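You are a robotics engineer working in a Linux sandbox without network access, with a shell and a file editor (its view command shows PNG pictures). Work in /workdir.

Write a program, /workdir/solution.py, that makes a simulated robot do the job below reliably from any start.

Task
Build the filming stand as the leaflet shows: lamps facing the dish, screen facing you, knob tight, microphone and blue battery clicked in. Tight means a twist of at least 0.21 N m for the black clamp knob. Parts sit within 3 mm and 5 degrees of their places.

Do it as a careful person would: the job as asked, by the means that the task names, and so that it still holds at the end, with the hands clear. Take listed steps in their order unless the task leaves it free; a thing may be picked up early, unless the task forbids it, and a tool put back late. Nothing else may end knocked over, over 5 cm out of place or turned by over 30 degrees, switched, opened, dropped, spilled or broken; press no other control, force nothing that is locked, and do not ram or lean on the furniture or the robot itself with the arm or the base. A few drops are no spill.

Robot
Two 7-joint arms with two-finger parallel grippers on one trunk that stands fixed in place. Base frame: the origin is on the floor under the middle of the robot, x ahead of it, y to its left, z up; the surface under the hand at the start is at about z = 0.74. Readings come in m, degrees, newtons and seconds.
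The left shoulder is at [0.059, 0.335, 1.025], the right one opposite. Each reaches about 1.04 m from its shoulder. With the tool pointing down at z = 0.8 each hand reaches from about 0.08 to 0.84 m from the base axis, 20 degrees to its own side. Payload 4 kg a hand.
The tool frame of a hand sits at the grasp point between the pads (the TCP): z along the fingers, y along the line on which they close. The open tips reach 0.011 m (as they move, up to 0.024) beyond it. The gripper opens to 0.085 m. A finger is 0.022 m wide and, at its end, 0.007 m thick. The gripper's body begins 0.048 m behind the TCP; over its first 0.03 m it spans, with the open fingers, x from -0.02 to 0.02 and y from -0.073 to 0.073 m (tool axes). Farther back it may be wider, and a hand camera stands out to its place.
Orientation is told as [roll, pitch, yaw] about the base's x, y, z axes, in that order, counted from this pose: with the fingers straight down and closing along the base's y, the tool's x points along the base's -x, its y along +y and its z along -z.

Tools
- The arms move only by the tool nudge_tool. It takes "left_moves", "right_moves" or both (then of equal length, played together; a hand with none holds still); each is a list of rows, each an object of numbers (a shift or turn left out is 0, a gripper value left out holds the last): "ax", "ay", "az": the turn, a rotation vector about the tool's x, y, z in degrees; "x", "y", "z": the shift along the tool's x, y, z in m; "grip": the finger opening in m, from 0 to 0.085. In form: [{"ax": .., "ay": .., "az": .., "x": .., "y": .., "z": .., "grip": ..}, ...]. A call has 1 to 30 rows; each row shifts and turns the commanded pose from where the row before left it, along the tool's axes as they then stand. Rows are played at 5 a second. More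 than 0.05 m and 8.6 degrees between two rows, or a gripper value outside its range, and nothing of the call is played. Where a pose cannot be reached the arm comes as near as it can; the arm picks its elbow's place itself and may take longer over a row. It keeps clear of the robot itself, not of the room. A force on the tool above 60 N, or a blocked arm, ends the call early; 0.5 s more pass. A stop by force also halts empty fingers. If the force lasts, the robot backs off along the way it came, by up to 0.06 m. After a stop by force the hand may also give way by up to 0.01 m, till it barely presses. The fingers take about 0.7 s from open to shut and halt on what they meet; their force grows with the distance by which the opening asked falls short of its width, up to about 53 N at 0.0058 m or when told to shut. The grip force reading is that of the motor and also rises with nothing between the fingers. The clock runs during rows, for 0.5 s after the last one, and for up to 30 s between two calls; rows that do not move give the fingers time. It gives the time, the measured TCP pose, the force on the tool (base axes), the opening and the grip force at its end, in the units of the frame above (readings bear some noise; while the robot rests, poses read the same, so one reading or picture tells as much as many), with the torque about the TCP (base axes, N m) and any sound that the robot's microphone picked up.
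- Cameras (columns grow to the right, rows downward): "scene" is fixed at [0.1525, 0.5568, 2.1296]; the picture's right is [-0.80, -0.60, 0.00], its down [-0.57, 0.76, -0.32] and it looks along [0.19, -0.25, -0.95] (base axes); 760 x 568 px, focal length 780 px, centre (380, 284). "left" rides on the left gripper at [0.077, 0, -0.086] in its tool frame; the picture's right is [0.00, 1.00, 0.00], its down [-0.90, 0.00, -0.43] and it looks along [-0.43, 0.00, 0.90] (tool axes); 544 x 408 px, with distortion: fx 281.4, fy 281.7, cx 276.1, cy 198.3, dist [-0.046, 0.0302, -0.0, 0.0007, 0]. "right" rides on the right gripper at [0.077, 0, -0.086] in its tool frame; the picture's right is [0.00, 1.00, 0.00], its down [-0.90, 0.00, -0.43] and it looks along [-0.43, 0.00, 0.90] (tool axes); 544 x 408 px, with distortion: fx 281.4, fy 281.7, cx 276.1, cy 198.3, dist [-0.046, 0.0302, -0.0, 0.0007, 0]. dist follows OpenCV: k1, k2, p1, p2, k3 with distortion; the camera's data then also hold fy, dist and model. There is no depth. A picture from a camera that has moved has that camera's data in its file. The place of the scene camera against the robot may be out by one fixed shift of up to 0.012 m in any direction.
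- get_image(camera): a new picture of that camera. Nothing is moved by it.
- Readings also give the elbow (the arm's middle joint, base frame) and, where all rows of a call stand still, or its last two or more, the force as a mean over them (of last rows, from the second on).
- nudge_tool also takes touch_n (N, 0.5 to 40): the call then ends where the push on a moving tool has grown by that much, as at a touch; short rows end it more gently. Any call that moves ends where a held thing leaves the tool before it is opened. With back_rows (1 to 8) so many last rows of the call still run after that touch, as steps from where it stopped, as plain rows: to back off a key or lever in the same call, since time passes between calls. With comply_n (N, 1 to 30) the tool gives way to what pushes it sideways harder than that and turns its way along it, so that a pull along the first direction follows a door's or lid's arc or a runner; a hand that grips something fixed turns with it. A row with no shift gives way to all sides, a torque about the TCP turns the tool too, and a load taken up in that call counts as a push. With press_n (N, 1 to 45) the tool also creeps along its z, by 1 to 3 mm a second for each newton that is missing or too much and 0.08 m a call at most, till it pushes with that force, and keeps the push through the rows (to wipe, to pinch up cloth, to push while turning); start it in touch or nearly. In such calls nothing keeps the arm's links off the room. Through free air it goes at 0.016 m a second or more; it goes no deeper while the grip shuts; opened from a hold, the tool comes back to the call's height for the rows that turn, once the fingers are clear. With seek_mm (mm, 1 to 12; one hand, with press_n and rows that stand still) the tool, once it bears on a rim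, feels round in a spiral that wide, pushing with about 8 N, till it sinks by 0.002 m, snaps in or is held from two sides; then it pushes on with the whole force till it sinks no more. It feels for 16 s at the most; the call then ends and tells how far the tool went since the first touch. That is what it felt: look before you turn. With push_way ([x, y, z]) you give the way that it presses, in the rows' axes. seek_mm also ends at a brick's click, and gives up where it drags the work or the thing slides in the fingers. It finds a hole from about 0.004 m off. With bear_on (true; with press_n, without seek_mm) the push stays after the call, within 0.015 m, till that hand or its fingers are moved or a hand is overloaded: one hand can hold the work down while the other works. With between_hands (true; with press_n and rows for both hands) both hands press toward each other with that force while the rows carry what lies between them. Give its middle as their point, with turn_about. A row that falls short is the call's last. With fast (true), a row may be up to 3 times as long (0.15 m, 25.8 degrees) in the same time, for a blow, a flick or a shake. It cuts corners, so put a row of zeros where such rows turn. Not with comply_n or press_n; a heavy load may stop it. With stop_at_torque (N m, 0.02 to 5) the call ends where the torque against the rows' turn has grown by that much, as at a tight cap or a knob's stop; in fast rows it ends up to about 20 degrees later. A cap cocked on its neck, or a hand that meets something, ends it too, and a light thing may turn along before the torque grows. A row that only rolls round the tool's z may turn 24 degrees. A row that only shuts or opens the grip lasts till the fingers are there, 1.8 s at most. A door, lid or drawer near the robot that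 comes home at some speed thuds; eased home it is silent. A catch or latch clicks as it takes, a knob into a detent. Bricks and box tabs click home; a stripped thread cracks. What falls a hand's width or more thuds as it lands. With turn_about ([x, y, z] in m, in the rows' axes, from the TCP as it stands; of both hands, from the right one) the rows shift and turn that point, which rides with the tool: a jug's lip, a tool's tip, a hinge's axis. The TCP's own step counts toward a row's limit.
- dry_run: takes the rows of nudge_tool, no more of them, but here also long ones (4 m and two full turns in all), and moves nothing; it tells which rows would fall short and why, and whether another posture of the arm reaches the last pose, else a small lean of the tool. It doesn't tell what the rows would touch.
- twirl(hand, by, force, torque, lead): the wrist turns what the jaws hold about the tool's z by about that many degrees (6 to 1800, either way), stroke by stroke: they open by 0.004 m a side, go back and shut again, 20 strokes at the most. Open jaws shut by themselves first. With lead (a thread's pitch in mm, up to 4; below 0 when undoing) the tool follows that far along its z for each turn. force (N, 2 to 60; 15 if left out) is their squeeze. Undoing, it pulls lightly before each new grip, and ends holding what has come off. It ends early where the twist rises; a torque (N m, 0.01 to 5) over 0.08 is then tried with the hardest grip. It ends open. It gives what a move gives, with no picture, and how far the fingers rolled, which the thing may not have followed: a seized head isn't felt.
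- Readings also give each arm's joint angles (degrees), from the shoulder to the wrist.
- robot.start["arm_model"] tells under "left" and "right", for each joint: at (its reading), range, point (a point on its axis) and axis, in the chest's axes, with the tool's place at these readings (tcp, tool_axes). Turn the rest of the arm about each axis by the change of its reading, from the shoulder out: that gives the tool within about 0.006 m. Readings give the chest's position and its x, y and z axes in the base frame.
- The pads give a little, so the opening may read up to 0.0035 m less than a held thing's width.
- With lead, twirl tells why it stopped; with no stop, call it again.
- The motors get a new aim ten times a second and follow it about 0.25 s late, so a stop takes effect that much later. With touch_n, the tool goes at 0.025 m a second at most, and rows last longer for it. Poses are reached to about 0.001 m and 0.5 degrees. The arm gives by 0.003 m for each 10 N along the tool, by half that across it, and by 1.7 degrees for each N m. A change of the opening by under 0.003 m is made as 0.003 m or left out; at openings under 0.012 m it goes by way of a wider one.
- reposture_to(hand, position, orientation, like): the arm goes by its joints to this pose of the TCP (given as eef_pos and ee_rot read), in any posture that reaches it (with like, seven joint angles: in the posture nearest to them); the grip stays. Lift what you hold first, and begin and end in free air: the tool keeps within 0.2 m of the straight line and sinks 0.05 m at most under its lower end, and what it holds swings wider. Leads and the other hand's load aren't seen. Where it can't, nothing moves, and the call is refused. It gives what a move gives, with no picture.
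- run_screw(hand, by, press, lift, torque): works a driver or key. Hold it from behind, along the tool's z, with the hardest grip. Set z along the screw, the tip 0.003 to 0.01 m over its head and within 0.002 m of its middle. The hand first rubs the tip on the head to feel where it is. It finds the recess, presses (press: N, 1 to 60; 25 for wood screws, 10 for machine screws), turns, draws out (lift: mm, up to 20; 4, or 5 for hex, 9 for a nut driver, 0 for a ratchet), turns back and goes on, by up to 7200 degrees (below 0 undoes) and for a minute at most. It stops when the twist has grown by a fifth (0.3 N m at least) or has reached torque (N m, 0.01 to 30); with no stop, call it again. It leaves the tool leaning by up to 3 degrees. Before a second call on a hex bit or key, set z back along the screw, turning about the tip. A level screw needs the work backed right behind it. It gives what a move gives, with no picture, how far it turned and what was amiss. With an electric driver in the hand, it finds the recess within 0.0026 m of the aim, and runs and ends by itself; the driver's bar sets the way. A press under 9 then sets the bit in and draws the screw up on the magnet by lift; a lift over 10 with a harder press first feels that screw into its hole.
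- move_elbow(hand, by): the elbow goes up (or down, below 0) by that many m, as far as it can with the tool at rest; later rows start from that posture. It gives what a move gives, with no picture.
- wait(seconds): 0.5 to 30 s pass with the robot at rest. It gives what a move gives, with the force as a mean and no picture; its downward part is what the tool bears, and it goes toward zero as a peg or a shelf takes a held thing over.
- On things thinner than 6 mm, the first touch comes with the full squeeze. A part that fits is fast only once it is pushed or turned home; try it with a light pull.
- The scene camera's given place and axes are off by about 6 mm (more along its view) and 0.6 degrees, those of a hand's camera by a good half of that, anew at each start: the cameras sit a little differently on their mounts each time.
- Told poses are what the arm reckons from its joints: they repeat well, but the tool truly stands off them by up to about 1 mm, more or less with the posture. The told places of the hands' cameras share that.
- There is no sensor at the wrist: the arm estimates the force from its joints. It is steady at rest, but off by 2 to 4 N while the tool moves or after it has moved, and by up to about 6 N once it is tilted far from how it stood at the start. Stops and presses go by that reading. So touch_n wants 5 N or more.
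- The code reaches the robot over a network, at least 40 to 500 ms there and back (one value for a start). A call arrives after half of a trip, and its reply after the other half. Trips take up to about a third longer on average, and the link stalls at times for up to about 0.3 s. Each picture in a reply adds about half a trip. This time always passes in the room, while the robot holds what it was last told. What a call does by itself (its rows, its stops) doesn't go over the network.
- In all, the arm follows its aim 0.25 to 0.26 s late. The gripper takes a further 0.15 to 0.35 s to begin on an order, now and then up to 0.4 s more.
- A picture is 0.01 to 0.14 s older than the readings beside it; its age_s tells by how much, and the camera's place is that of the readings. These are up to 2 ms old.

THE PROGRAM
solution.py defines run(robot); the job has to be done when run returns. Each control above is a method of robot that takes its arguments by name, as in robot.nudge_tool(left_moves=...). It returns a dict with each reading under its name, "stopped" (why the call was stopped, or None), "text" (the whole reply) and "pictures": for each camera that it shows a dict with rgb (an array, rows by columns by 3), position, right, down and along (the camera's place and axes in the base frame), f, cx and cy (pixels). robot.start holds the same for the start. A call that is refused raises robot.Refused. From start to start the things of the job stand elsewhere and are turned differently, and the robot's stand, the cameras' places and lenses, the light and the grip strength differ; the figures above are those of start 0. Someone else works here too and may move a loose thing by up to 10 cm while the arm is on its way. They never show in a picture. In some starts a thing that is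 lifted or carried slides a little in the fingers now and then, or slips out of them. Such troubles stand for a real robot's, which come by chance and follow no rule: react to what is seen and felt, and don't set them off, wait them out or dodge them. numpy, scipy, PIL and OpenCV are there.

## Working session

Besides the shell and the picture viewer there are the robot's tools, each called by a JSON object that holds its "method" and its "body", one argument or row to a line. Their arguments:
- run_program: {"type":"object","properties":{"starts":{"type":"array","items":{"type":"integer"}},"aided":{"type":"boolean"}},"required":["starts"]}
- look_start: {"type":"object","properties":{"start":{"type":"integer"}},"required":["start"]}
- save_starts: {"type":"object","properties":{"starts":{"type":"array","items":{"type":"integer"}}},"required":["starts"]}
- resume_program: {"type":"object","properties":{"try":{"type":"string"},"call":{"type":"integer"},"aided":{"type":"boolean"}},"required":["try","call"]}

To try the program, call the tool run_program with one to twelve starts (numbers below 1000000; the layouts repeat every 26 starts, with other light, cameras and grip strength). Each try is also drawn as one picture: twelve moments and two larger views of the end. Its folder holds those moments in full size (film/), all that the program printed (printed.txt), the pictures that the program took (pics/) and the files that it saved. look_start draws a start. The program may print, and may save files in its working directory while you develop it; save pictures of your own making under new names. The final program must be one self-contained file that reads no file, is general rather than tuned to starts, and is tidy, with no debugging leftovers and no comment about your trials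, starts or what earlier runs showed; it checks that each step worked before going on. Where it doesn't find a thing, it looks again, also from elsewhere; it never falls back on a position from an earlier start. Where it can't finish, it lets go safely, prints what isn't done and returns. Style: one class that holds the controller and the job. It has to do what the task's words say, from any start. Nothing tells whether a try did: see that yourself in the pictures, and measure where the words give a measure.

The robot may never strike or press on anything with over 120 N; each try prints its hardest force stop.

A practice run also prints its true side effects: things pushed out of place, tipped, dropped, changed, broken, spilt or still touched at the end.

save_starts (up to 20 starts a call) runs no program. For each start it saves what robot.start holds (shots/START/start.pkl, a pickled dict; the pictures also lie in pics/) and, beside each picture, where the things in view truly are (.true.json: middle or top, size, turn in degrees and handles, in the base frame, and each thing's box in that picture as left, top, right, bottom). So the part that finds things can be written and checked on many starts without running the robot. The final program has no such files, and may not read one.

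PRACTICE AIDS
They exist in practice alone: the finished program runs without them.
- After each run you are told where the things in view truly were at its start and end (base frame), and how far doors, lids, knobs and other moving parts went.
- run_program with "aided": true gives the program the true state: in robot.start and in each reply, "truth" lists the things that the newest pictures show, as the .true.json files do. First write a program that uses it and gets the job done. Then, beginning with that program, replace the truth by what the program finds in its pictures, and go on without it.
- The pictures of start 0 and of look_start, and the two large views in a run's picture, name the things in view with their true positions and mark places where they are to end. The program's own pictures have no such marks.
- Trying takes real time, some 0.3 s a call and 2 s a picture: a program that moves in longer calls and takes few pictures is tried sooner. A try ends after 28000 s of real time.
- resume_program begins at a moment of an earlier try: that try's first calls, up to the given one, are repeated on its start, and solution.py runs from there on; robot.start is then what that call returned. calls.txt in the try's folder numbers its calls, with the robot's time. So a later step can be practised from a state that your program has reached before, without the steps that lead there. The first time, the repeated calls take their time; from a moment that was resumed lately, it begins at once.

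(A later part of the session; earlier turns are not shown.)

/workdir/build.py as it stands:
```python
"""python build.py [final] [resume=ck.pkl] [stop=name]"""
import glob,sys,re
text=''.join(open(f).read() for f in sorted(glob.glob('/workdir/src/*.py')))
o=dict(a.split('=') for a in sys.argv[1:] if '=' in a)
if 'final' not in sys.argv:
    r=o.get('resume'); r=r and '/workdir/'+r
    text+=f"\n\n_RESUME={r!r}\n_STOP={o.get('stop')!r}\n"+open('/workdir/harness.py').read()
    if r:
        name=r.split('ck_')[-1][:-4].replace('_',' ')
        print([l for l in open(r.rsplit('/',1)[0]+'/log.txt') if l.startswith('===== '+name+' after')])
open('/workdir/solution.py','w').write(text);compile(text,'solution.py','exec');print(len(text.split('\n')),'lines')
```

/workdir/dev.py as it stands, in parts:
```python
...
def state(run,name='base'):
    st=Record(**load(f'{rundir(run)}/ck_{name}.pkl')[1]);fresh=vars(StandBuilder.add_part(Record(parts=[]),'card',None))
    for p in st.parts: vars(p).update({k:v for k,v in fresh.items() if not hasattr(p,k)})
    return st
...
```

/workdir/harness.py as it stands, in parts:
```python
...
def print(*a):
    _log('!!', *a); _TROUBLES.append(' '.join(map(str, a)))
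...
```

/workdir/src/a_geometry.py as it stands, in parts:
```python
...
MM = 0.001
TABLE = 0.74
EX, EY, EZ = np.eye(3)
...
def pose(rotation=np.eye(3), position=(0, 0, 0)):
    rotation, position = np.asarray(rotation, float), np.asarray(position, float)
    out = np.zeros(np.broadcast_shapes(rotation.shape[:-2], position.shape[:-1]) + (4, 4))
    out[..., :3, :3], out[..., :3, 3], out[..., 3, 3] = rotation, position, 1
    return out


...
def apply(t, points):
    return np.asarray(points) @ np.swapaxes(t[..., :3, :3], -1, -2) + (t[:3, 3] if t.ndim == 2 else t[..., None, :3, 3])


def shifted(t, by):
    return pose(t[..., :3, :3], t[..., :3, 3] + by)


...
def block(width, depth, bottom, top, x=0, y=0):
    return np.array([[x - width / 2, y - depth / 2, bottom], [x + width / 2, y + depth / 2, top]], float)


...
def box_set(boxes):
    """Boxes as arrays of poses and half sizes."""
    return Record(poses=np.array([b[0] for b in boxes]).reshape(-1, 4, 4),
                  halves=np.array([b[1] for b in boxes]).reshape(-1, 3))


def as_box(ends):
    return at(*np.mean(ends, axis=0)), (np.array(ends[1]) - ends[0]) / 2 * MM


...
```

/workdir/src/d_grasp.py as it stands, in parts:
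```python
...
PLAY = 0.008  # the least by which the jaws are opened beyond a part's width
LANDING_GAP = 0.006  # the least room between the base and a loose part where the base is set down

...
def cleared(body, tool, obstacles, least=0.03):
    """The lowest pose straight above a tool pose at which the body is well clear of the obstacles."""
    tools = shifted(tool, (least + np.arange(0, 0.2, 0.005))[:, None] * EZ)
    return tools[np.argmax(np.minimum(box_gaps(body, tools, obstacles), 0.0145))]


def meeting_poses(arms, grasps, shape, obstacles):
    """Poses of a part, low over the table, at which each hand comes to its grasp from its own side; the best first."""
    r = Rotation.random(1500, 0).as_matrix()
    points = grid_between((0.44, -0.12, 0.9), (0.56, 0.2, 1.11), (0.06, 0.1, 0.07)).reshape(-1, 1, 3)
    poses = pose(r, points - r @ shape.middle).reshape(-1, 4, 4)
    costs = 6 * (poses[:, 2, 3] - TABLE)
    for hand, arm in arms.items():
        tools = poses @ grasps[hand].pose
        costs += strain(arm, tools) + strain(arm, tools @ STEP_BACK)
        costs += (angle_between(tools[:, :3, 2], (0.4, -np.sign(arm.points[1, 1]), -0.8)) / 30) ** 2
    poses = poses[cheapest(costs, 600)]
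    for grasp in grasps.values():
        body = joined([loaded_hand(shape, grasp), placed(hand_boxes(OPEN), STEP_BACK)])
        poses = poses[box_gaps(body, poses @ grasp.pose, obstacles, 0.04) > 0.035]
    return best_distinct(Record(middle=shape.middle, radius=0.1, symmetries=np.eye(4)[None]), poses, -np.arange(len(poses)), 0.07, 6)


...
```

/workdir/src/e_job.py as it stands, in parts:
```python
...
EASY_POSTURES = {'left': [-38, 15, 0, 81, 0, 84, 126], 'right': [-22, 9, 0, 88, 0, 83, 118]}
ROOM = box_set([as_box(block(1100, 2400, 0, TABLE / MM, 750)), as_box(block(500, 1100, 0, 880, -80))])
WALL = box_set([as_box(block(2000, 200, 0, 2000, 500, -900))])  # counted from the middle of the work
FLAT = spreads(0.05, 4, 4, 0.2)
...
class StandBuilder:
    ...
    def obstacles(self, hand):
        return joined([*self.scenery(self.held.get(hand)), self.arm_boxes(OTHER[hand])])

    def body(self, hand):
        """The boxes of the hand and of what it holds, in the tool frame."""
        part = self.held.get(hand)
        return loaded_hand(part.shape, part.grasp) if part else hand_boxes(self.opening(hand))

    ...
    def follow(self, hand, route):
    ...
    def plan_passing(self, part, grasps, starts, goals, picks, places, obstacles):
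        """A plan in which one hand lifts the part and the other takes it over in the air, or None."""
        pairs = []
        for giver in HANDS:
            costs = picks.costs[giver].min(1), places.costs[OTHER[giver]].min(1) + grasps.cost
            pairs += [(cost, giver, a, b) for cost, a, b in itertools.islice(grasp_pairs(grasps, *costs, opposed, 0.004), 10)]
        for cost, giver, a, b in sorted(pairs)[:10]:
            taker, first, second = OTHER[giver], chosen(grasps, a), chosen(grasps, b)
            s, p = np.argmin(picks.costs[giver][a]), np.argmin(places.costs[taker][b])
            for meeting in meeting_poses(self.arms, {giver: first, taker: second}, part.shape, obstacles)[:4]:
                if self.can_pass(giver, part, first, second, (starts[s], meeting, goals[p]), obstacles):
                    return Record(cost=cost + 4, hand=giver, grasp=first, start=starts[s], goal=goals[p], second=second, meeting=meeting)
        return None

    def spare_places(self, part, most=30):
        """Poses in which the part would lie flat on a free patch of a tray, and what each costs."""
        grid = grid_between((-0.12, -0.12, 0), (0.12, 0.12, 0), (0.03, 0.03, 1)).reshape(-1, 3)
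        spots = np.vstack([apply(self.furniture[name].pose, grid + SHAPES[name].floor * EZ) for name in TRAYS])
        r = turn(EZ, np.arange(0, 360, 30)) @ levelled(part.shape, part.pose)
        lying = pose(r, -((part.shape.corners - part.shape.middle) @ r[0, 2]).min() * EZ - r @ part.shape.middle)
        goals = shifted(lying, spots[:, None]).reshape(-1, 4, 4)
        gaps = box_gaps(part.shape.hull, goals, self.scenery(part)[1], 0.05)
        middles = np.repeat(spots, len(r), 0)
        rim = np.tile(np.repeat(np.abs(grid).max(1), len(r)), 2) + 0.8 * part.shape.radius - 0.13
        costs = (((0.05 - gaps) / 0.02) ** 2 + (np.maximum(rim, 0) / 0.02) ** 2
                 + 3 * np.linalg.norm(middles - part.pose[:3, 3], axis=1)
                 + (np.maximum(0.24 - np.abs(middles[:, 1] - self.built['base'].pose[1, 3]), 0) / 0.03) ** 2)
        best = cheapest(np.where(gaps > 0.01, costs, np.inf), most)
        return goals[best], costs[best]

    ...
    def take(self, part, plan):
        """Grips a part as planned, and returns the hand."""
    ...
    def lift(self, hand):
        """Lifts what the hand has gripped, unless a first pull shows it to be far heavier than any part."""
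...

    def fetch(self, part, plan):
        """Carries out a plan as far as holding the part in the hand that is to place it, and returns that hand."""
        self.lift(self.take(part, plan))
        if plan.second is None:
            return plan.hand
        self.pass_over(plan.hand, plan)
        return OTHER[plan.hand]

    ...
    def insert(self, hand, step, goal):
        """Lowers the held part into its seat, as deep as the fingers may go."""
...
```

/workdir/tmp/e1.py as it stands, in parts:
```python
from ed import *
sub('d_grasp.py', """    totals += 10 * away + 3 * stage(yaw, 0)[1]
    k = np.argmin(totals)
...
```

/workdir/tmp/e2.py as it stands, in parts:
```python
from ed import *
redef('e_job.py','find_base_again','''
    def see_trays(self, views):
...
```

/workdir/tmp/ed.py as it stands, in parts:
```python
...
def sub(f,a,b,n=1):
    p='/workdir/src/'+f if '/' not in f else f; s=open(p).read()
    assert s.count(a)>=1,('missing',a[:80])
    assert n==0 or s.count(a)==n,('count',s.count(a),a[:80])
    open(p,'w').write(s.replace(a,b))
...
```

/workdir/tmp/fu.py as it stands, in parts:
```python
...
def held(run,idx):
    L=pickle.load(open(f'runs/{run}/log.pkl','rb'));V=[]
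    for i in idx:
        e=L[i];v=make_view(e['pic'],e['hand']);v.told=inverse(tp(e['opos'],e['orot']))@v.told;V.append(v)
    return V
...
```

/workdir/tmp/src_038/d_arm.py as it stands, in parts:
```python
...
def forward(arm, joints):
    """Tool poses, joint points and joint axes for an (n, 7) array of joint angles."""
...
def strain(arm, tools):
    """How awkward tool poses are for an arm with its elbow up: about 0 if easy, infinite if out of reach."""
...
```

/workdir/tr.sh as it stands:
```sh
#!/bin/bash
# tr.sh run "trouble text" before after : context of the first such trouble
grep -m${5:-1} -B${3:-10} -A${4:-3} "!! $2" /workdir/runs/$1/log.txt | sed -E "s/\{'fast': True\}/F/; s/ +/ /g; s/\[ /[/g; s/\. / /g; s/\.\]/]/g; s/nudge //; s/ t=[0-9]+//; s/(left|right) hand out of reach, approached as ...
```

```bash
cd /workdir && for f in runs/*/log.txt; do grep -H -A1 "held thing left" $f | grep -v '^--' | sed -E 's/ +/ /g; s/ r=.*STOP stopped in/ /; s/\(.*one//; s/log.txt.//; s/runs.//; s/nudge //' | paste - - | cut -c1-200; done | head -40; grep -h "slipped out" runs/*/log.txt | wc -l; ls -d runs/*/ck_blue_battery.pkl | wc -l; W=200 ./tr.sh 039_start159 "right lamp: the head does not go" 175 0 | grep "find_in\|plan_tr\|reach_round\|see_held\|look_closer" | cut -c1-170 | head -30
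```

```text
016_start56/ #476 t=950 l n=21 p=[559.7 158.8 961.6]  row 12  heard: thud	016_start56/!! boom: the boom slipped out of the left hand
016_start73/#385 t=819 r n=4 p=[610.8 19.9 960.3]  row 2  	016_start73/!! microphone: the right hand was stopped: stopped in row 2 
016_start73/> free_hand left	
017_start80/ #241 t=454 r n=21 p=[ 434.4 -309. 852. ]  row 4  	017_start80/!! left lamp: the head slipped out of the right hand
017_start90/ #345 t=637 l n=19 p=[ 607.8 289.5 1034.1]  row 7  heard: thud	017_start90/!! column: the column slipped out of the left hand
020_start82/#537 t=1211 r n=2 p=[ 434.5 -377.2 775.6]  row 2  	020_start82/#538 t=1213 r n=2 p=[ 434.5 -377.2 775.6] r=[-0. 0. 73.] F=[ 0.2 0.7 -0.8] w=48.4 g=0 q=[ 16 38 32 120 -39 32 -62] 
020_start82/#555 t=1239 r n=2 p=[ 434. -377.5 774.4]  row 2  	020_start82/#556 t=1240 r n=2 p=[ 434. -377.5 774.4] r=[ -0. 0. 145.] F=[ 1. 1.2 -0.1] w=48.4 g=0 q=[151 -38 155 120 33 28 -56] 
020_start82/#573 t=1269 r n=2 p=[ 433.6 -378.1 774.6]  row 2  	020_start82/#574 t=1270 r n=4 p=[ 433.4 -378.3 804.6] r=[ -0. -0. -63.] F=[ 1.4 0.2 -1.2] w=26.8 g=3 q=[145 -36 146 119 35 35 94] 
023_start109/ #385 t=854 r n=30 p=[ 496.9 -369.7 839.7]  row 5  	023_start109/!! right lamp battery: the yellow battery slipped out of the right hand
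023_start109/#605 t=1499 r n=4 p=[ 650.2 -291.4 795.3]  row 2  	023_start109/!! windshield: the right hand did not arrive: stopped in row 2 
023_start109/> free_hand left	
023_start111/ #516 t=1338 r n=2 p=[ 434.3 -384.8 773.9]  row 1  	023_start111/ #517 t=1340 r n=2 p=[ 434.3 -384.9 773.8] r=[ -4. 1. 156.] F=[-0.1 0.1 -0.1] w=50.0 g=0 q=[ -6 35 8 121 -20 24 6] 
023_start126/#472 t=1023 r n=4 p=[ 552.2 -232.9 809.3]  row 4  	023_start126/!! windshield: the windshield slipped out of the right hand
023_start126/ #491 t=1055 r n=4 p=[ 555.7 -236.6 822. ]  row 1  	023_start126/!! the right hand did not arrive: stopped in row 1 
023_start126/> find_base_again	023_start126/#516 t=1104 r n=4 p=[ 552. -233.7 809.3]  row 4  
023_start126/!! windshield: the windshield slipped out of the right hand	023_start126/#535 t=1141 l n=4 p=[ 543.5 -230.7 808.1]  row 3  
023_start126/!! windshield: the windshield slipped out of the left hand	023_start126/#551 t=1171 r n=2 p=[ 547.9 -230.7 780.9]  row 2  
023_start126/#552 t=1173 r n=4 p=[ 547.8 -230.6 810.5] r=[ 0. 15. 145.] F=[ 0.4 -0.5 -0.1] w=23.6 g=5 q=[ 29 38 15 106 5 29 -58] 	023_start126/ #553 t=1174 r n=16 p=[ 549.5 -214.2 852.7]  row 3  
023_start126/!! windshield: the windshield slipped out of the right hand	
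039_start159/ #263 t=562 r n=14 p=[ 466.2 -221.1 868.3]  row 5  heard: thud	039_start159/!! right lamp: the head slipped out of the right hand
039_start163/#321 t=564 r n=3 p=[ 734.2 -196.7 838.1]  row 3  	039_start163/!! right diffuser: the diffuser slipped out of the right hand
12
31
 < find_in cpu=25.4 None
 > look_closer head@[625.9 -424.5 759.6][88.6 0.7 -24.5]
 > find_in head@None [22] [0.43 -0.6 ] [0.96 0.72] <function is_certain at 0x7f0a
 < find_in cpu=26.0 None
 > find_in head@None [22] [0.43 -0.6 ] [0.96 0.72] <function is_plausible at 0x7f
 < find_in cpu=43.8 found([625.7 -424.3 760 ][89 0.5 -24.6] due=1508 e=0.40 c=0.71 lead=0.34)
 > look_closer head@[625.7 -424.3 760 ][89 0.5 -24.6]
 > find_in head@None [22] [0.43 -0.6 ] [0.96 0.72] <function is_certain at 0x7f0a
 < find_in cpu=24.1 None
 > find_in camera@None [22] [0.43 -0.6 ] [0.96 0.72] <function is_certain at 0x7f0a
 < find_in cpu=14.5 None
 > find_in microphone@None [22] [0.43 -0.6 ] [0.96 0.72] <function is_certain at 0x7f0a
 < find_in cpu=6.1 found([727.5 -245 759 ][3.7 -90 -33.5] due=986 e=0.74 c=0.94 lead=0.37)
 > find_in knob@None [22] [0.43 -0.6 ] [0.96 0.72] <function is_certain at 0x7f0a
 < find_in cpu=6.8 found([480.8 396 750 ][0 -0 -8] due=757 e=0.78 c=0.81 lead=0.36)
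 > find_in head@None [22] [0.43 -0.6 ] [0.96 0.72] <function is_plausible at 0x7f
 < find_in cpu=43.7 found([625.8 -424.4 759.8][88.3 0.6 -24.4] due=1555 e=0.42 c=0.67 lead=0.15)
 > find_in camera@None [22] [0.43 -0.6 ] [0.96 0.72] <function is_plausible at 0x7f
 < find_in cpu=23.7 None
 > look_closer head@[625.8 -424.4 759.8][88.3 0.6 -24.4]
> plan_transfer head@[605.3 -470.1 761.4][92.7 -0.4 155.5]
< plan_transfer cpu=0.1 plan(cost=5.2 right grasp([0 17.6 42.6][180 45 90] w=56 c=0.4) second=None)
> reach_round right head@[605.3 -470.1 761.4][92.7 -0.4 155.5] grasp([0 17.6 42.6][180 45 90] w=56 c=0.4)
 ~ 0736_067_reach_round_head d=[-0.4 0.1 0 ][0 -0.1 0 ] due=384 e=0.42 c=0.81
 ~ 0743_070_see_held_head d=[-0.2 -0.1 -0.2][-0.4 0.1 0.1] due=442 e=0.45 c=0.19
 ~ 0749_074_see_held_head d=[-0.1 -0 -0.3][-0 0.1 0.1] due=764 e=0.44 c=0.40
 ~ 0755_077_see_held_head d=[-0 -0.2 0.1][-0.3 -0 -0 ] due=441 e=0.48 c=0.27
 ~ 0761_081_see_held_head d=[0.2 -0.3 -0.2][0.5 -0.1 -0 ] due=755 e=0.40 c=0.39
 ~ 0767_084_see_held_head d=[-0.1 0.4 0.2][-0.1 -0 0 ] due=441 e=0.44 c=0.23
 ~ 0773_088_see_held_head d=[0.2 -0.2 -0.1][-0.2 -0.1 0 ] due=761 e=0.39 c=0.39
```

```bash
cd /workdir && for x in "161 windshield" "164 windshield" "172 right lamp:"; do set -- $x; r=$1; shift; W=170 ./tr.sh 039_start$r "$*" 5 22 | grep "reach_round\|< find_in"; done; W=250 ./tr.sh 039_start172 "right lamp battery" 6 1;  W=200 ./tr.sh 039_start163 "blue battery" 8 22 | grep -v " F p="
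```

```text
> reach_round right windshield@[651.9 -287.9 750 ][0 -0 -130.4] grasp([4.4 0 29.3][180 -15 180] w=32 c=0.7)
 ~ 0539_175_reach_round_windshield d=[1.4 0.1 0 ][-0 -0 -0] due=190 e=0.14 c=0.03
 < find_in cpu=0.8 found([622.8 -277.6 750 ][-0 -0 3.8] due=476 e=0.76 c=0.85 lead=0.78)
> reach_round right windshield@[622.8 -277.6 750 ][0 -0 -119] grasp([4.4 0 29.3][180 -15 180] w=32 c=0.7)
 ~ 0552_176_reach_round_windshield d=[0.2 -0.1 -0 ][0 -0 -0] due=187 e=0.73 c=0.89
> reach_round right windshield@[641.8 -403.3 750 ][0 0 -141.1] grasp([4.4 0 29.3][180 -15 180] w=32 c=0.7)
 ~ 0516_177_reach_round_windshield d=[0.8 1.2 0 ][-0 0 0] due=204 e=0.11 c=0.00
 < find_in cpu=0.8 found([698.5 -380.8 750 ][-0 0 34.1] due=491 e=0.78 c=0.90 lead=0.81)
> reach_round right windshield@[698.5 -380.8 750 ][-0 0 56.5] grasp([-4.4 0 29.3][180 -15 0] w=32 c=0.7)
 ~ 0528_178_reach_round_windshield d=[-0.1 0.6 0 ][-0 -0 -0.1] due=204 e=0.79 c=0.92
> reach_round right head@[360.8 -251.3 750 ][-0 -0 29.9] grasp([0 0.8 41.5][180 -15 90] w=56 c=0.2)
 ~ 0250_064_reach_round_head d=[-1.2 1 -0 ][0 0 0.8] due=807 e=0.04 c=0.05
 < find_in cpu=1.5 found([388 -197.2 750 ][-0 -0 26.8] due=2458 e=0.66 c=0.91 lead=0.44)
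> reach_round left head@[388 -197.2 750 ][-0 -0 26.8] grasp([0 10 38.8][180 -0 -90] w=56 c=0.2)
 ~ 0263_065_reach_round_head d=[-0.3 0.4 -0.1][-0 -0 -0.1] due=1322 e=0.62 c=0.83
 #366 r n=2 p=[444.4 8 961.5] r=[-1 -15 91] F=[-1.4 0.8 0.7] w=30.1 g=46 q=[63 30 45 93 -38 64 -96] 
 #367 r n=7 {t8} p=[444.2 6.9 933.5] r=[-0 -14 91] F=[1.5 -0.1 -0.8] w=30.1 g=46 q=[62 32 43 95 -40 61 -93] 
 ~ 0368_113_see_stand_base d=[-0.3 0.2 -0 ][-0 0 -0.1] due=1525 e=0.46 c=0.76
 ~ 0368_114_see_stand_head d=[0 0.3 -0.1][-0.2 -0.4 -0.1] due=470 e=0.65 c=0.96
 > look_across right right lamp battery
 #369 l n=20 F p=[362.5 52.9 1060.8] r=[33 -30 -46] F=[-0.2 -2.7 3.4] w=85.3 g=0 q=[-48 -44 -74 113 -21 45 -168] : row 15 (row 15: the arm would meet the robot's body; short by 0.042 m and 17.0 degrees)
!! right lamp battery: the left hand did not arrive: it fell short
> free_hand left
< plan_transfer cpu=1.0 plan(cost=6.5 right grasp([0 20.7 7 ][90 90 0] w=24 c=1.2) second=grasp([-0 0 50.1][180 0 180] w=10 c=0.8))
> reach_round right blue battery@[453.8 -370.5 750 ][90.8 -25.2 -23.7] grasp([20.4 18 17 ][90 0 -15] w=34 c=3.2)
 ~ 0583_203_reach_round_bluebattery d=[-2.9 2.8 1.2][3.5 -3.5 3.5] due=239 e=0.37 c=0.30
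 #584 r n=4 p=[450.7 -391.5 804.3] r=[-5 14 154] F=[-0.5 -1 -0.5] w=56.5 g=0 q=[-14 28 -5 130 8 8 -24] 
 #585 r n=8 {t8} p=[449.5 -392.4 775.5] r=[-6 14 154] F=[0.3 -0.7 0.2] w=56.5 g=0 q=[-14 33 -4 131 8 1 -23] 
#586 r n=2 p=[449.7 -392 775.7] r=[-6 14 154] F=[0 -0.4 0.4] w=0.0 g=40 q=[-14 33 -4 131 8 1 -23] 
#587 r n=2 p=[449.7 -392 775.4] r=[-6 14 154] F=[0.2 -0.9 0 ] w=50.4 g=0 q=[-14 33 -4 131 8 1 -23] 
!! blue battery: the right hand did not get hold of the blue battery
> free_hand left
> free_hand right
 #588 r n=3 p=[449.3 -392 805.7] r=[-6 14 154] F=[-0.2 -1.2 0.7] w=50.4 g=0 q=[-15 28 -6 130 8 8 -23] 
#590 move_ r n=0 {'by': 0.3} p=[411.9 -507.2 1070.1] r=[-0 0 -90] F=[-1.4 -0.3 -0.8] w=50.4 g=0 q=[-32 12 -6 89 1 80 116] : row 1
> find_again blue battery@[449.8 -370.2 751.3][96.1 -28.5 -27.9]
 #591 r n=2 p=[411.9 -507.2 1070.1] r=[-0 0 -90] F=[-1.3 -0.1 -0.8] w=85.3 g=0 q=[-32 12 -6 89 1 80 116] 
 > find_in blue battery@[449.8 -370.2 751.3][96.1 -28.5 -27.9] [4] [0.43 -0.59] [0.64 -0.19]
 < find_in cpu=0.7 found([440 -394.6 745 ][90 0 157.3] due=660 e=0.70 c=0.89 lead=1.00)
> plan_transfer blue battery@[440 -394.6 745 ][90 0 157.3]
 > plan_passing blue battery@[440 -394.6 745 ][90 0 157.3]  [1] [8]   .
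> plan_transfer blue battery@[440 -394.6 745 ][90 0 157.3] [1] 0
< plan_transfer cpu=0.1 plan(cost=2.7 right grasp([-0.6 21.6 17 ][-90 0 -165] w=34 c=1.4) second=None)
> plan_transfer blue battery@[507.4 -432.3 755.3][90 -0 -172.7]
 > plan_passing blue battery@[507.4 -432.3 755.3][90 -0 -172.7]  [1] [8]   .
 < plan_passing cpu=0.9 plan(cost=7.3 right grasp([0 20.7 27 ][90 90 0] w=24 c=1.2) second=grasp([0 0 -16.1][0 0 0] w=10 c=0.8))
< plan_transfer cpu=1.0 plan(cost=7.3 right grasp([0 20.7 27 ][90 90 0] w=24 c=1.2) second=grasp([0 0 -16.1][0 0 0] w=10 c=0.8))
> plan_transfer blue battery@[440 -394.6 745 ][90 0 157.3] [1] 0
```

```bash
cd /workdir && grep -h "robot's body" runs/*/log.txt | sed -E 's/.* (nudge|move_|repos) ([lr]) .* q=\[([^]]*)\].*/\2 \3/' | sort -u > tmp/body.txt; python - <<'E'
import sys; sys.path.insert(0,'/workdir')
from dev import *
st=state('039_start172')
for l in open('/workdir/tmp/body.txt'):
    h,*q=l.split(); t,p,a=forward(st.arms[{'l':'left','r':'right'}[h]],np.array([q],float)); print(h,q,'elbow',p[0,3],'wrist',p[0,5],'tcp',t[0,:3,3])
E
```

```text
l ['-48', '-44', '-74', '113', '-21', '45', '-168'] elbow [-0.15  0.12  1.32] wrist [0.15 0.03 1.29] tcp [0.36 0.06 1.06]
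r ['103', '36', '38', '103', '31', '34', '-60'] elbow [ 0.01 -0.08  1.36] wrist [0.15 0.11 1.16] tcp [0.36 0.13 0.93]
```

```bash
cd /workdir/tmp && cat > e3.py <<'E'
from ed import *
sub('e_job.py', """ROOM = box_set([as_box(block(1100, 2400, 0, TABLE / MM, 750)), as_box(block(500, 1100, 0, 880, -80))])
""", """ROOM = box_set([as_box(block(1100, 2400, 0, TABLE / MM, 750)),  # the table, then the robot's trunk and its mast
                as_box(block(500, 1100, 0, 880, -80)), as_box(block(90, 90, 0, 2000, -110))])
""")
sub('e_job.py', """    def fetch(self, part, plan):
""", '''    def draw_in(self, hand):
        """Takes a held part away from the table's edge, so that it is not carried along there."""
        short = self.edge + EDGE_ROOM - apply(self.held[hand].pose, self.held[hand].shape.middle)[0]
        if short > 0.03:
            goal = cleared(self.body(hand), shifted(self.tools[hand], short * EX), self.obstacles(hand), 0)
            route = self.route(hand, [goal], (0.014,))
            if route and strain(self.arms[hand], goal) < 3:
                self.follow(hand, route)

    def fetch(self, part, plan):
''')
sub('e_job.py', """        self.lift(self.take(part, plan))
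""", """        self.lift(self.take(part, plan))
        self.draw_in(plan.hand)
""")
sub('d_grasp.py', """LANDING_GAP = 0.006""", """EDGE_ROOM = 0.12  # parts are carried this far from the table's edge where they can be
LANDING_GAP = 0.006""")
sub('d_grasp.py', "def meeting_poses(arms, grasps, shape, obstacles):", "def meeting_poses(arms, grasps, shape, obstacles, edge):")
sub('d_grasp.py', "(0.56, 0.2, 1.11)", "(0.62, 0.2, 1.11)")
sub('d_grasp.py', "    costs = 6 * (poses[:, 2, 3] - TABLE)\n", "    costs = 6 * (poses[:, 2, 3] - TABLE) + (np.maximum(edge + EDGE_ROOM - poses[:, 0, 3], 0) / 0.06) ** 2\n")
sub('e_job.py', "part.shape, obstacles)[:4]", "part.shape, obstacles, self.edge)[:4]")
sub('e_job.py', """                 + 3 * np.linalg.norm(middles - part.pose[:3, 3], axis=1)
""", """                 + 3 * np.linalg.norm(middles - part.pose[:3, 3], axis=1) + 8 * np.maximum(self.edge + EDGE_ROOM - middles[:, 0], 0)
""")
E
python e3.py; cd ..; grep -n "def grid_between" -A4 src/*.py; cat tmp/sim.py | head -50
```

```text
src/c_z_search.py:111:def grid_between(low, high, steps):
src/c_z_search.py-112-    return np.stack(np.meshgrid(*[np.arange(a, b + 1e-6, s) for a, b, s in zip(low, high, steps)], indexing='ij'), -1)
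src/c_z_search.py-113-
src/c_z_search.py-114-
src/c_z_search.py-115-def colour_spots(shape, views, known, low, high):
"""kinematic dry run of the job from survey checkpoints: python tmp/sim.py run..."""
from dev import *
import traceback
def stub(shape,t,*a,**k): return Record(pose=t,edges=.7,colours=.8,due=900,evidence=500,moved=0,lead=1)
import dev;dev.refitted=stub
class Dry(StandBuilder):
    def __init__(s,st): vars(s).update(vars(st));s.clicked=False;[setattr(p,'jammed',False) for p in s.parts];s.want=0;s.clock=0;s.notes=[];s.calls=0
    def call(s,control,**k):
        s.calls+=1;s.clicked=True;s.readings['stopped']=None;s.readings['heard']='click'
        if control=='twirl': s.readings['stopped']='torque asked';s.readings[k['hand']+'_width']=.047
        if control=='reposture_to':
            h=k['hand'];T=pose(tool_rotation(*k['orientation'][::-1]),k['position']);q=np.array(k['like'],float)
            for _ in range(20): q,_=joint_step(s.arms[h],q,T)
            s.readings[h+'_joint angles']=q;s.set_tool(h,T);s.notes.append('REPOSTURE');s.clock+=8
        if control=='move_elbow':
            h=k['hand'];q=s.joints(h);T=s.tools[h]
            for _ in range(30):
                q=q-np.array([0,0,np.clip(q[2],-3,3),0,0,0,0])
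                for _ in range(2): q,_=joint_step(s.arms[h],q,T)
            s.readings[h+'_joint angles']=q;s.clock+=2
        for h in HANDS:
            rows=k.get(h+'_moves',[]);T=s.tools[h];q=s.joints(h);s.clock+=len(rows)*.2+.4
            for w in rows:
                T=T@pose(Rotation.from_rotvec(np.radians([w.get(a,0) for a in('ax','ay','az')])).as_matrix(),[w.get(a,0) for a in'xyz'])
                for _ in range(5): q,e=joint_step(s.arms[h],q,T)
                if e>.004 or (q<s.arms[h].limits[0]).any() or (q>s.arms[h].limits[1]).any(): s.notes.append('SHORT'+h[0]+('e' if e>.004 else 'q%d'%np.argmax((q<s.arms[h].limits[0])|(q>s.arms[h].limits[1])))+':'+next(fr.name for fr in traceback.extract_stack()[::-1] if fr.name not in ('call','play','play_together','travel')))
                if 'grip' in w: s.readings[h+'_width']=max(w['grip'],s.want);s.readings[h+'_grasp_force']=40*(s.want>0)
            s.readings[h+'_joint angles']=q;s.set_tool(h,T)
        return s.readings
    def shut_on(s,hand,kind,grasp):
        s.want=grasp.width;super().shut_on(hand,kind,grasp);s.want=0
    def carry_base(s,plan):
        s.notes.append('to '+show(plan.way[-1]));super().carry_base(plan)
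    def look(s,hand): return Record(camera=s.tools[hand]@MOUNT)
    def look_across(s,hand,step):
        v=super().look_across(hand,step);m=apply(s.seat_of(step),step.depth*EZ)
        s.notes.append('x%d'%angle_between(v[0].camera[:3,3]-m,(s.tools[hand]@MOUNT)[:3,3]-m) if v else 'NOVIEW');return v
    def see_seated(s,hand,part,step):
        part.pose=nearest_alike(part.shape,s.seat_of(step),part.pose);part.doubtful=False;return 0
    def find_base_again(s): s.built['base'].doubtful=False
    def find_again(s,part):
        if part.pose is None: raise RuntimeError('missing')
        part.doubtful=False
    def put_down(s,hand,goal):
        part=s.held[hand];s.travel(hand,cleared(s.body(hand),goal@part.grasp.pose,joined(s.scenery(part))));s.shift_to(hand,goal@part.grasp.pose);s.let_go(hand);s.rise(hand,.05);s.notes.append('aside '+part.kind)
    def fetch(s,part,plan):
        g=plan.second or plan.grasp;tilt=lambda t:int(angle_between(t[:3,2],-EZ))
        s.notes.append(f"{plan.hand[0]}{'>' if plan.second else ''}{plan.cost:.0f}{' EDGE' if g.shut else ''}");return super().fetch(part,plan)
    def check_stand(s): pass
    def finish_part(s,part,step,height):
```

```bash
cd /workdir && sed -n 50,80p tmp/sim.py; (timeout 560 python tmp/sim.py 039_start157 039_start159 039_start163 039_start165 039_start172 038_start136 038_start153 > tmp/s1.txt 2>&1 &  timeout 560 python tmp/sim.py 039_start161 039_start168 039_start174 039_start181 038_start145 038_start149 038_start130 > tmp/s2.txt 2>&1; wait); cat tmp/s1.txt tmp/s2.txt | sed -E 's/ ?x[0-9]+//g; s/( ?REPOSTURE)+/ R/g; s/to \[[^]]*\] \[[^]]*\]//g' | cut -c1-420
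```

```text
    def finish_part(s,part,step,height):
        if step.kind=='blue battery' and not part.keyed:
            part.pose, part.keyed, part.jammed = s.seat_of(step) @ pose(turn(EX, 180), 2 * part.shape.middle), True, True;raise RuntimeError('flip')
        super().finish_part(part,step,height)
    def persist(s,name,action,kind=None):
        t=time.time();s.notes=[]
        try: super().persist(name,action,kind)
        finally: s.out.append(f"{''.join(w[:3] for w in name.split())}[{'%ds '%(time.time()-t) if time.time()-t>15 else ''}{' '.join(dict.fromkeys(s.notes))}]")
if __name__=='__main__':
  for r in sys.argv[1:]:
    b=Dry(state(r));b.find_everything=lambda:None;b.out=[];print('==',r)
    for p in b.parts:
        if p.pose is None:
            c=([t['centre'] for t in truths(int(r.split('start')[-1])) if t['kind']==p.kind]+[(0.6,-0.45,0.76)])[0];p.pose=pose(position=np.array(c)-p.shape.middle);p.doubtful=False
    try: b.run()
    except Exception: print(traceback.format_exc()[-400:])
    print(' '.join(o for o in b.out if any(w in o for w in ('SHORT','NOVIEW','REPO','aside','blubat'))),f'clock {b.clock:.0f} calls {b.calls}',flush=True)
== 039_start157
base: the base did not come all the way
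base: the base did not come all the way
base: the base did not come all the way
base: the base did not come all the way
base: the base did not come all the way
base: the base did not come all the way
base: the base did not come all the way
base: the base did not come all the way
base: the base did not come all the way
gave up on the base
blue battery: flip
Not done: turning the screen to the front
bas[119s  R] blubat[20s r3 aside blue battery l>7 R] clock 5978 calls 1992
== 039_start159
blue battery: flip
The filming stand is built.
bas[ R] blubat[r>7 l>6 R] clock 902 calls 406
== 039_start163
blue battery: flip
The filming stand is built.
bas[ R] rigsta[l1 SHORTre:follow] riglambat[r2 R] mic[r3 aside microphone r6] cam[r1 SHORTrq4:shift_to SHORTrq4:feel_to SHORTrq4:grip] win[r1 EDGE SHORTrq4:grip SHORTrq4:shift_to R] blubat[r>13 l>6] clock 1019 calls 413
== 039_start165
base: the base did not come all the way
base: the base did not come all the way
base: the base did not come all the way
base: the base did not come all the way
base: the base did not come all the way
base: the base did not come all the way
base: the base did not come all the way
base: the base did not come all the way
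base: the base did not come all the way
gave up on the base
blue battery: flip
Not done: turning the screen to the front
bas[87s r2 aside yellow battery  R] win[l1 EDGE R] blubat[r>8 l>8] clock 5953 calls 1968
== 039_start172
base: the base did not come all the way
base: the base did not come all the way
base: the base did not come all the way
base: the base did not come all the way
base: the base did not come all the way
base: the base did not come all the way
base: the base did not come all the way
base: the base did not come all the way
base: the base did not come all the way
gave up on the base
blue battery: flip
Not done: turning the screen to the front
bas[193s  R] riglambat[r2 R] blubat[r>7 l>7] clock 5965 calls 1967
== 039_start161
blue battery: flip
The filming stand is built.
bas[ R] powban[l0 R] mic[l3 aside microphone r4] cam[r3 R] blubat[r6 l>10] clock 874 calls 389
== 039_start168
blue battery: flip
The filming stand is built.
riglambat[r1 SHORTle:follow] mic[r6 NOVIEW] blubat[r>12 l>11 R] clock 799 calls 373
== 039_start174
blue battery: flip
The filming stand is built.
bas[ R] rigsta[l0 SHORTre:follow] cam[r>5 NOVIEW] blubat[r6 l>6] clock 995 calls 413
== 039_start181
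blue battery: flip
The filming stand is built.
bas[ R] blubat[r>8 l>10] clock 857 calls 394
== 038_start145
base: the base did not come all the way
base: the base did not come all the way
base: the base did not come all the way
base: the base did not come all the way
base: the base did not come all the way
base: the base did not come all the way
base: the base did not come all the way
base: the base did not come all the way
base: the base did not come all the way
gave up on the base
blue battery: flip
Not done: turning the screen to the front
bas[97s  R] rigsta[l0 R] blubat[r>7 l>7] clock 5972 calls 1979
== 038_start149
base: the base did not come all the way
base: the base did not come all the way
base: the base did not come all the way
base: the base did not come all the way
base: the base did not come all the way
base: the base did not come all the way
base: the base did not come all the way
base: the base did not come all the way
base: the base did not come all the way
gave up on the base
blue battery: flip
Not done: turning the screen to the front
bas[194s  R] riglambat[r1 NOVIEW] blubat[r4 l>6] clock 5838 calls 1934
== 038_start130
blue battery: flip
The filming stand is built.
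riglambat[r1 SHORTle:follow] blubat[r>8 r>12] clock 760 calls 367
```

```bash
cd /workdir && ls && wc -l src/*.py && python build.py resume=runs/039_start157/ck_base.pkl "stop=reflector card"
```

```text
base_explore.py
build.py
data
dev.py
exp_head.py
fitdims.py
harness.py
lg.sh
mkexp.py
pics
raw.sh
runs
shots
sm.sh
solution.py
src
start0
tmp
tr.sh
util.py
   429 src/a_geometry.py
    70 src/b_parts.py
   275 src/c_vision.py
   407 src/c_z_search.py
   220 src/d_arm.py
   233 src/d_grasp.py
  1208 src/e_job.py
  2842 total
['===== base after call 63 t=111 real=421\n']
2959 lines
```

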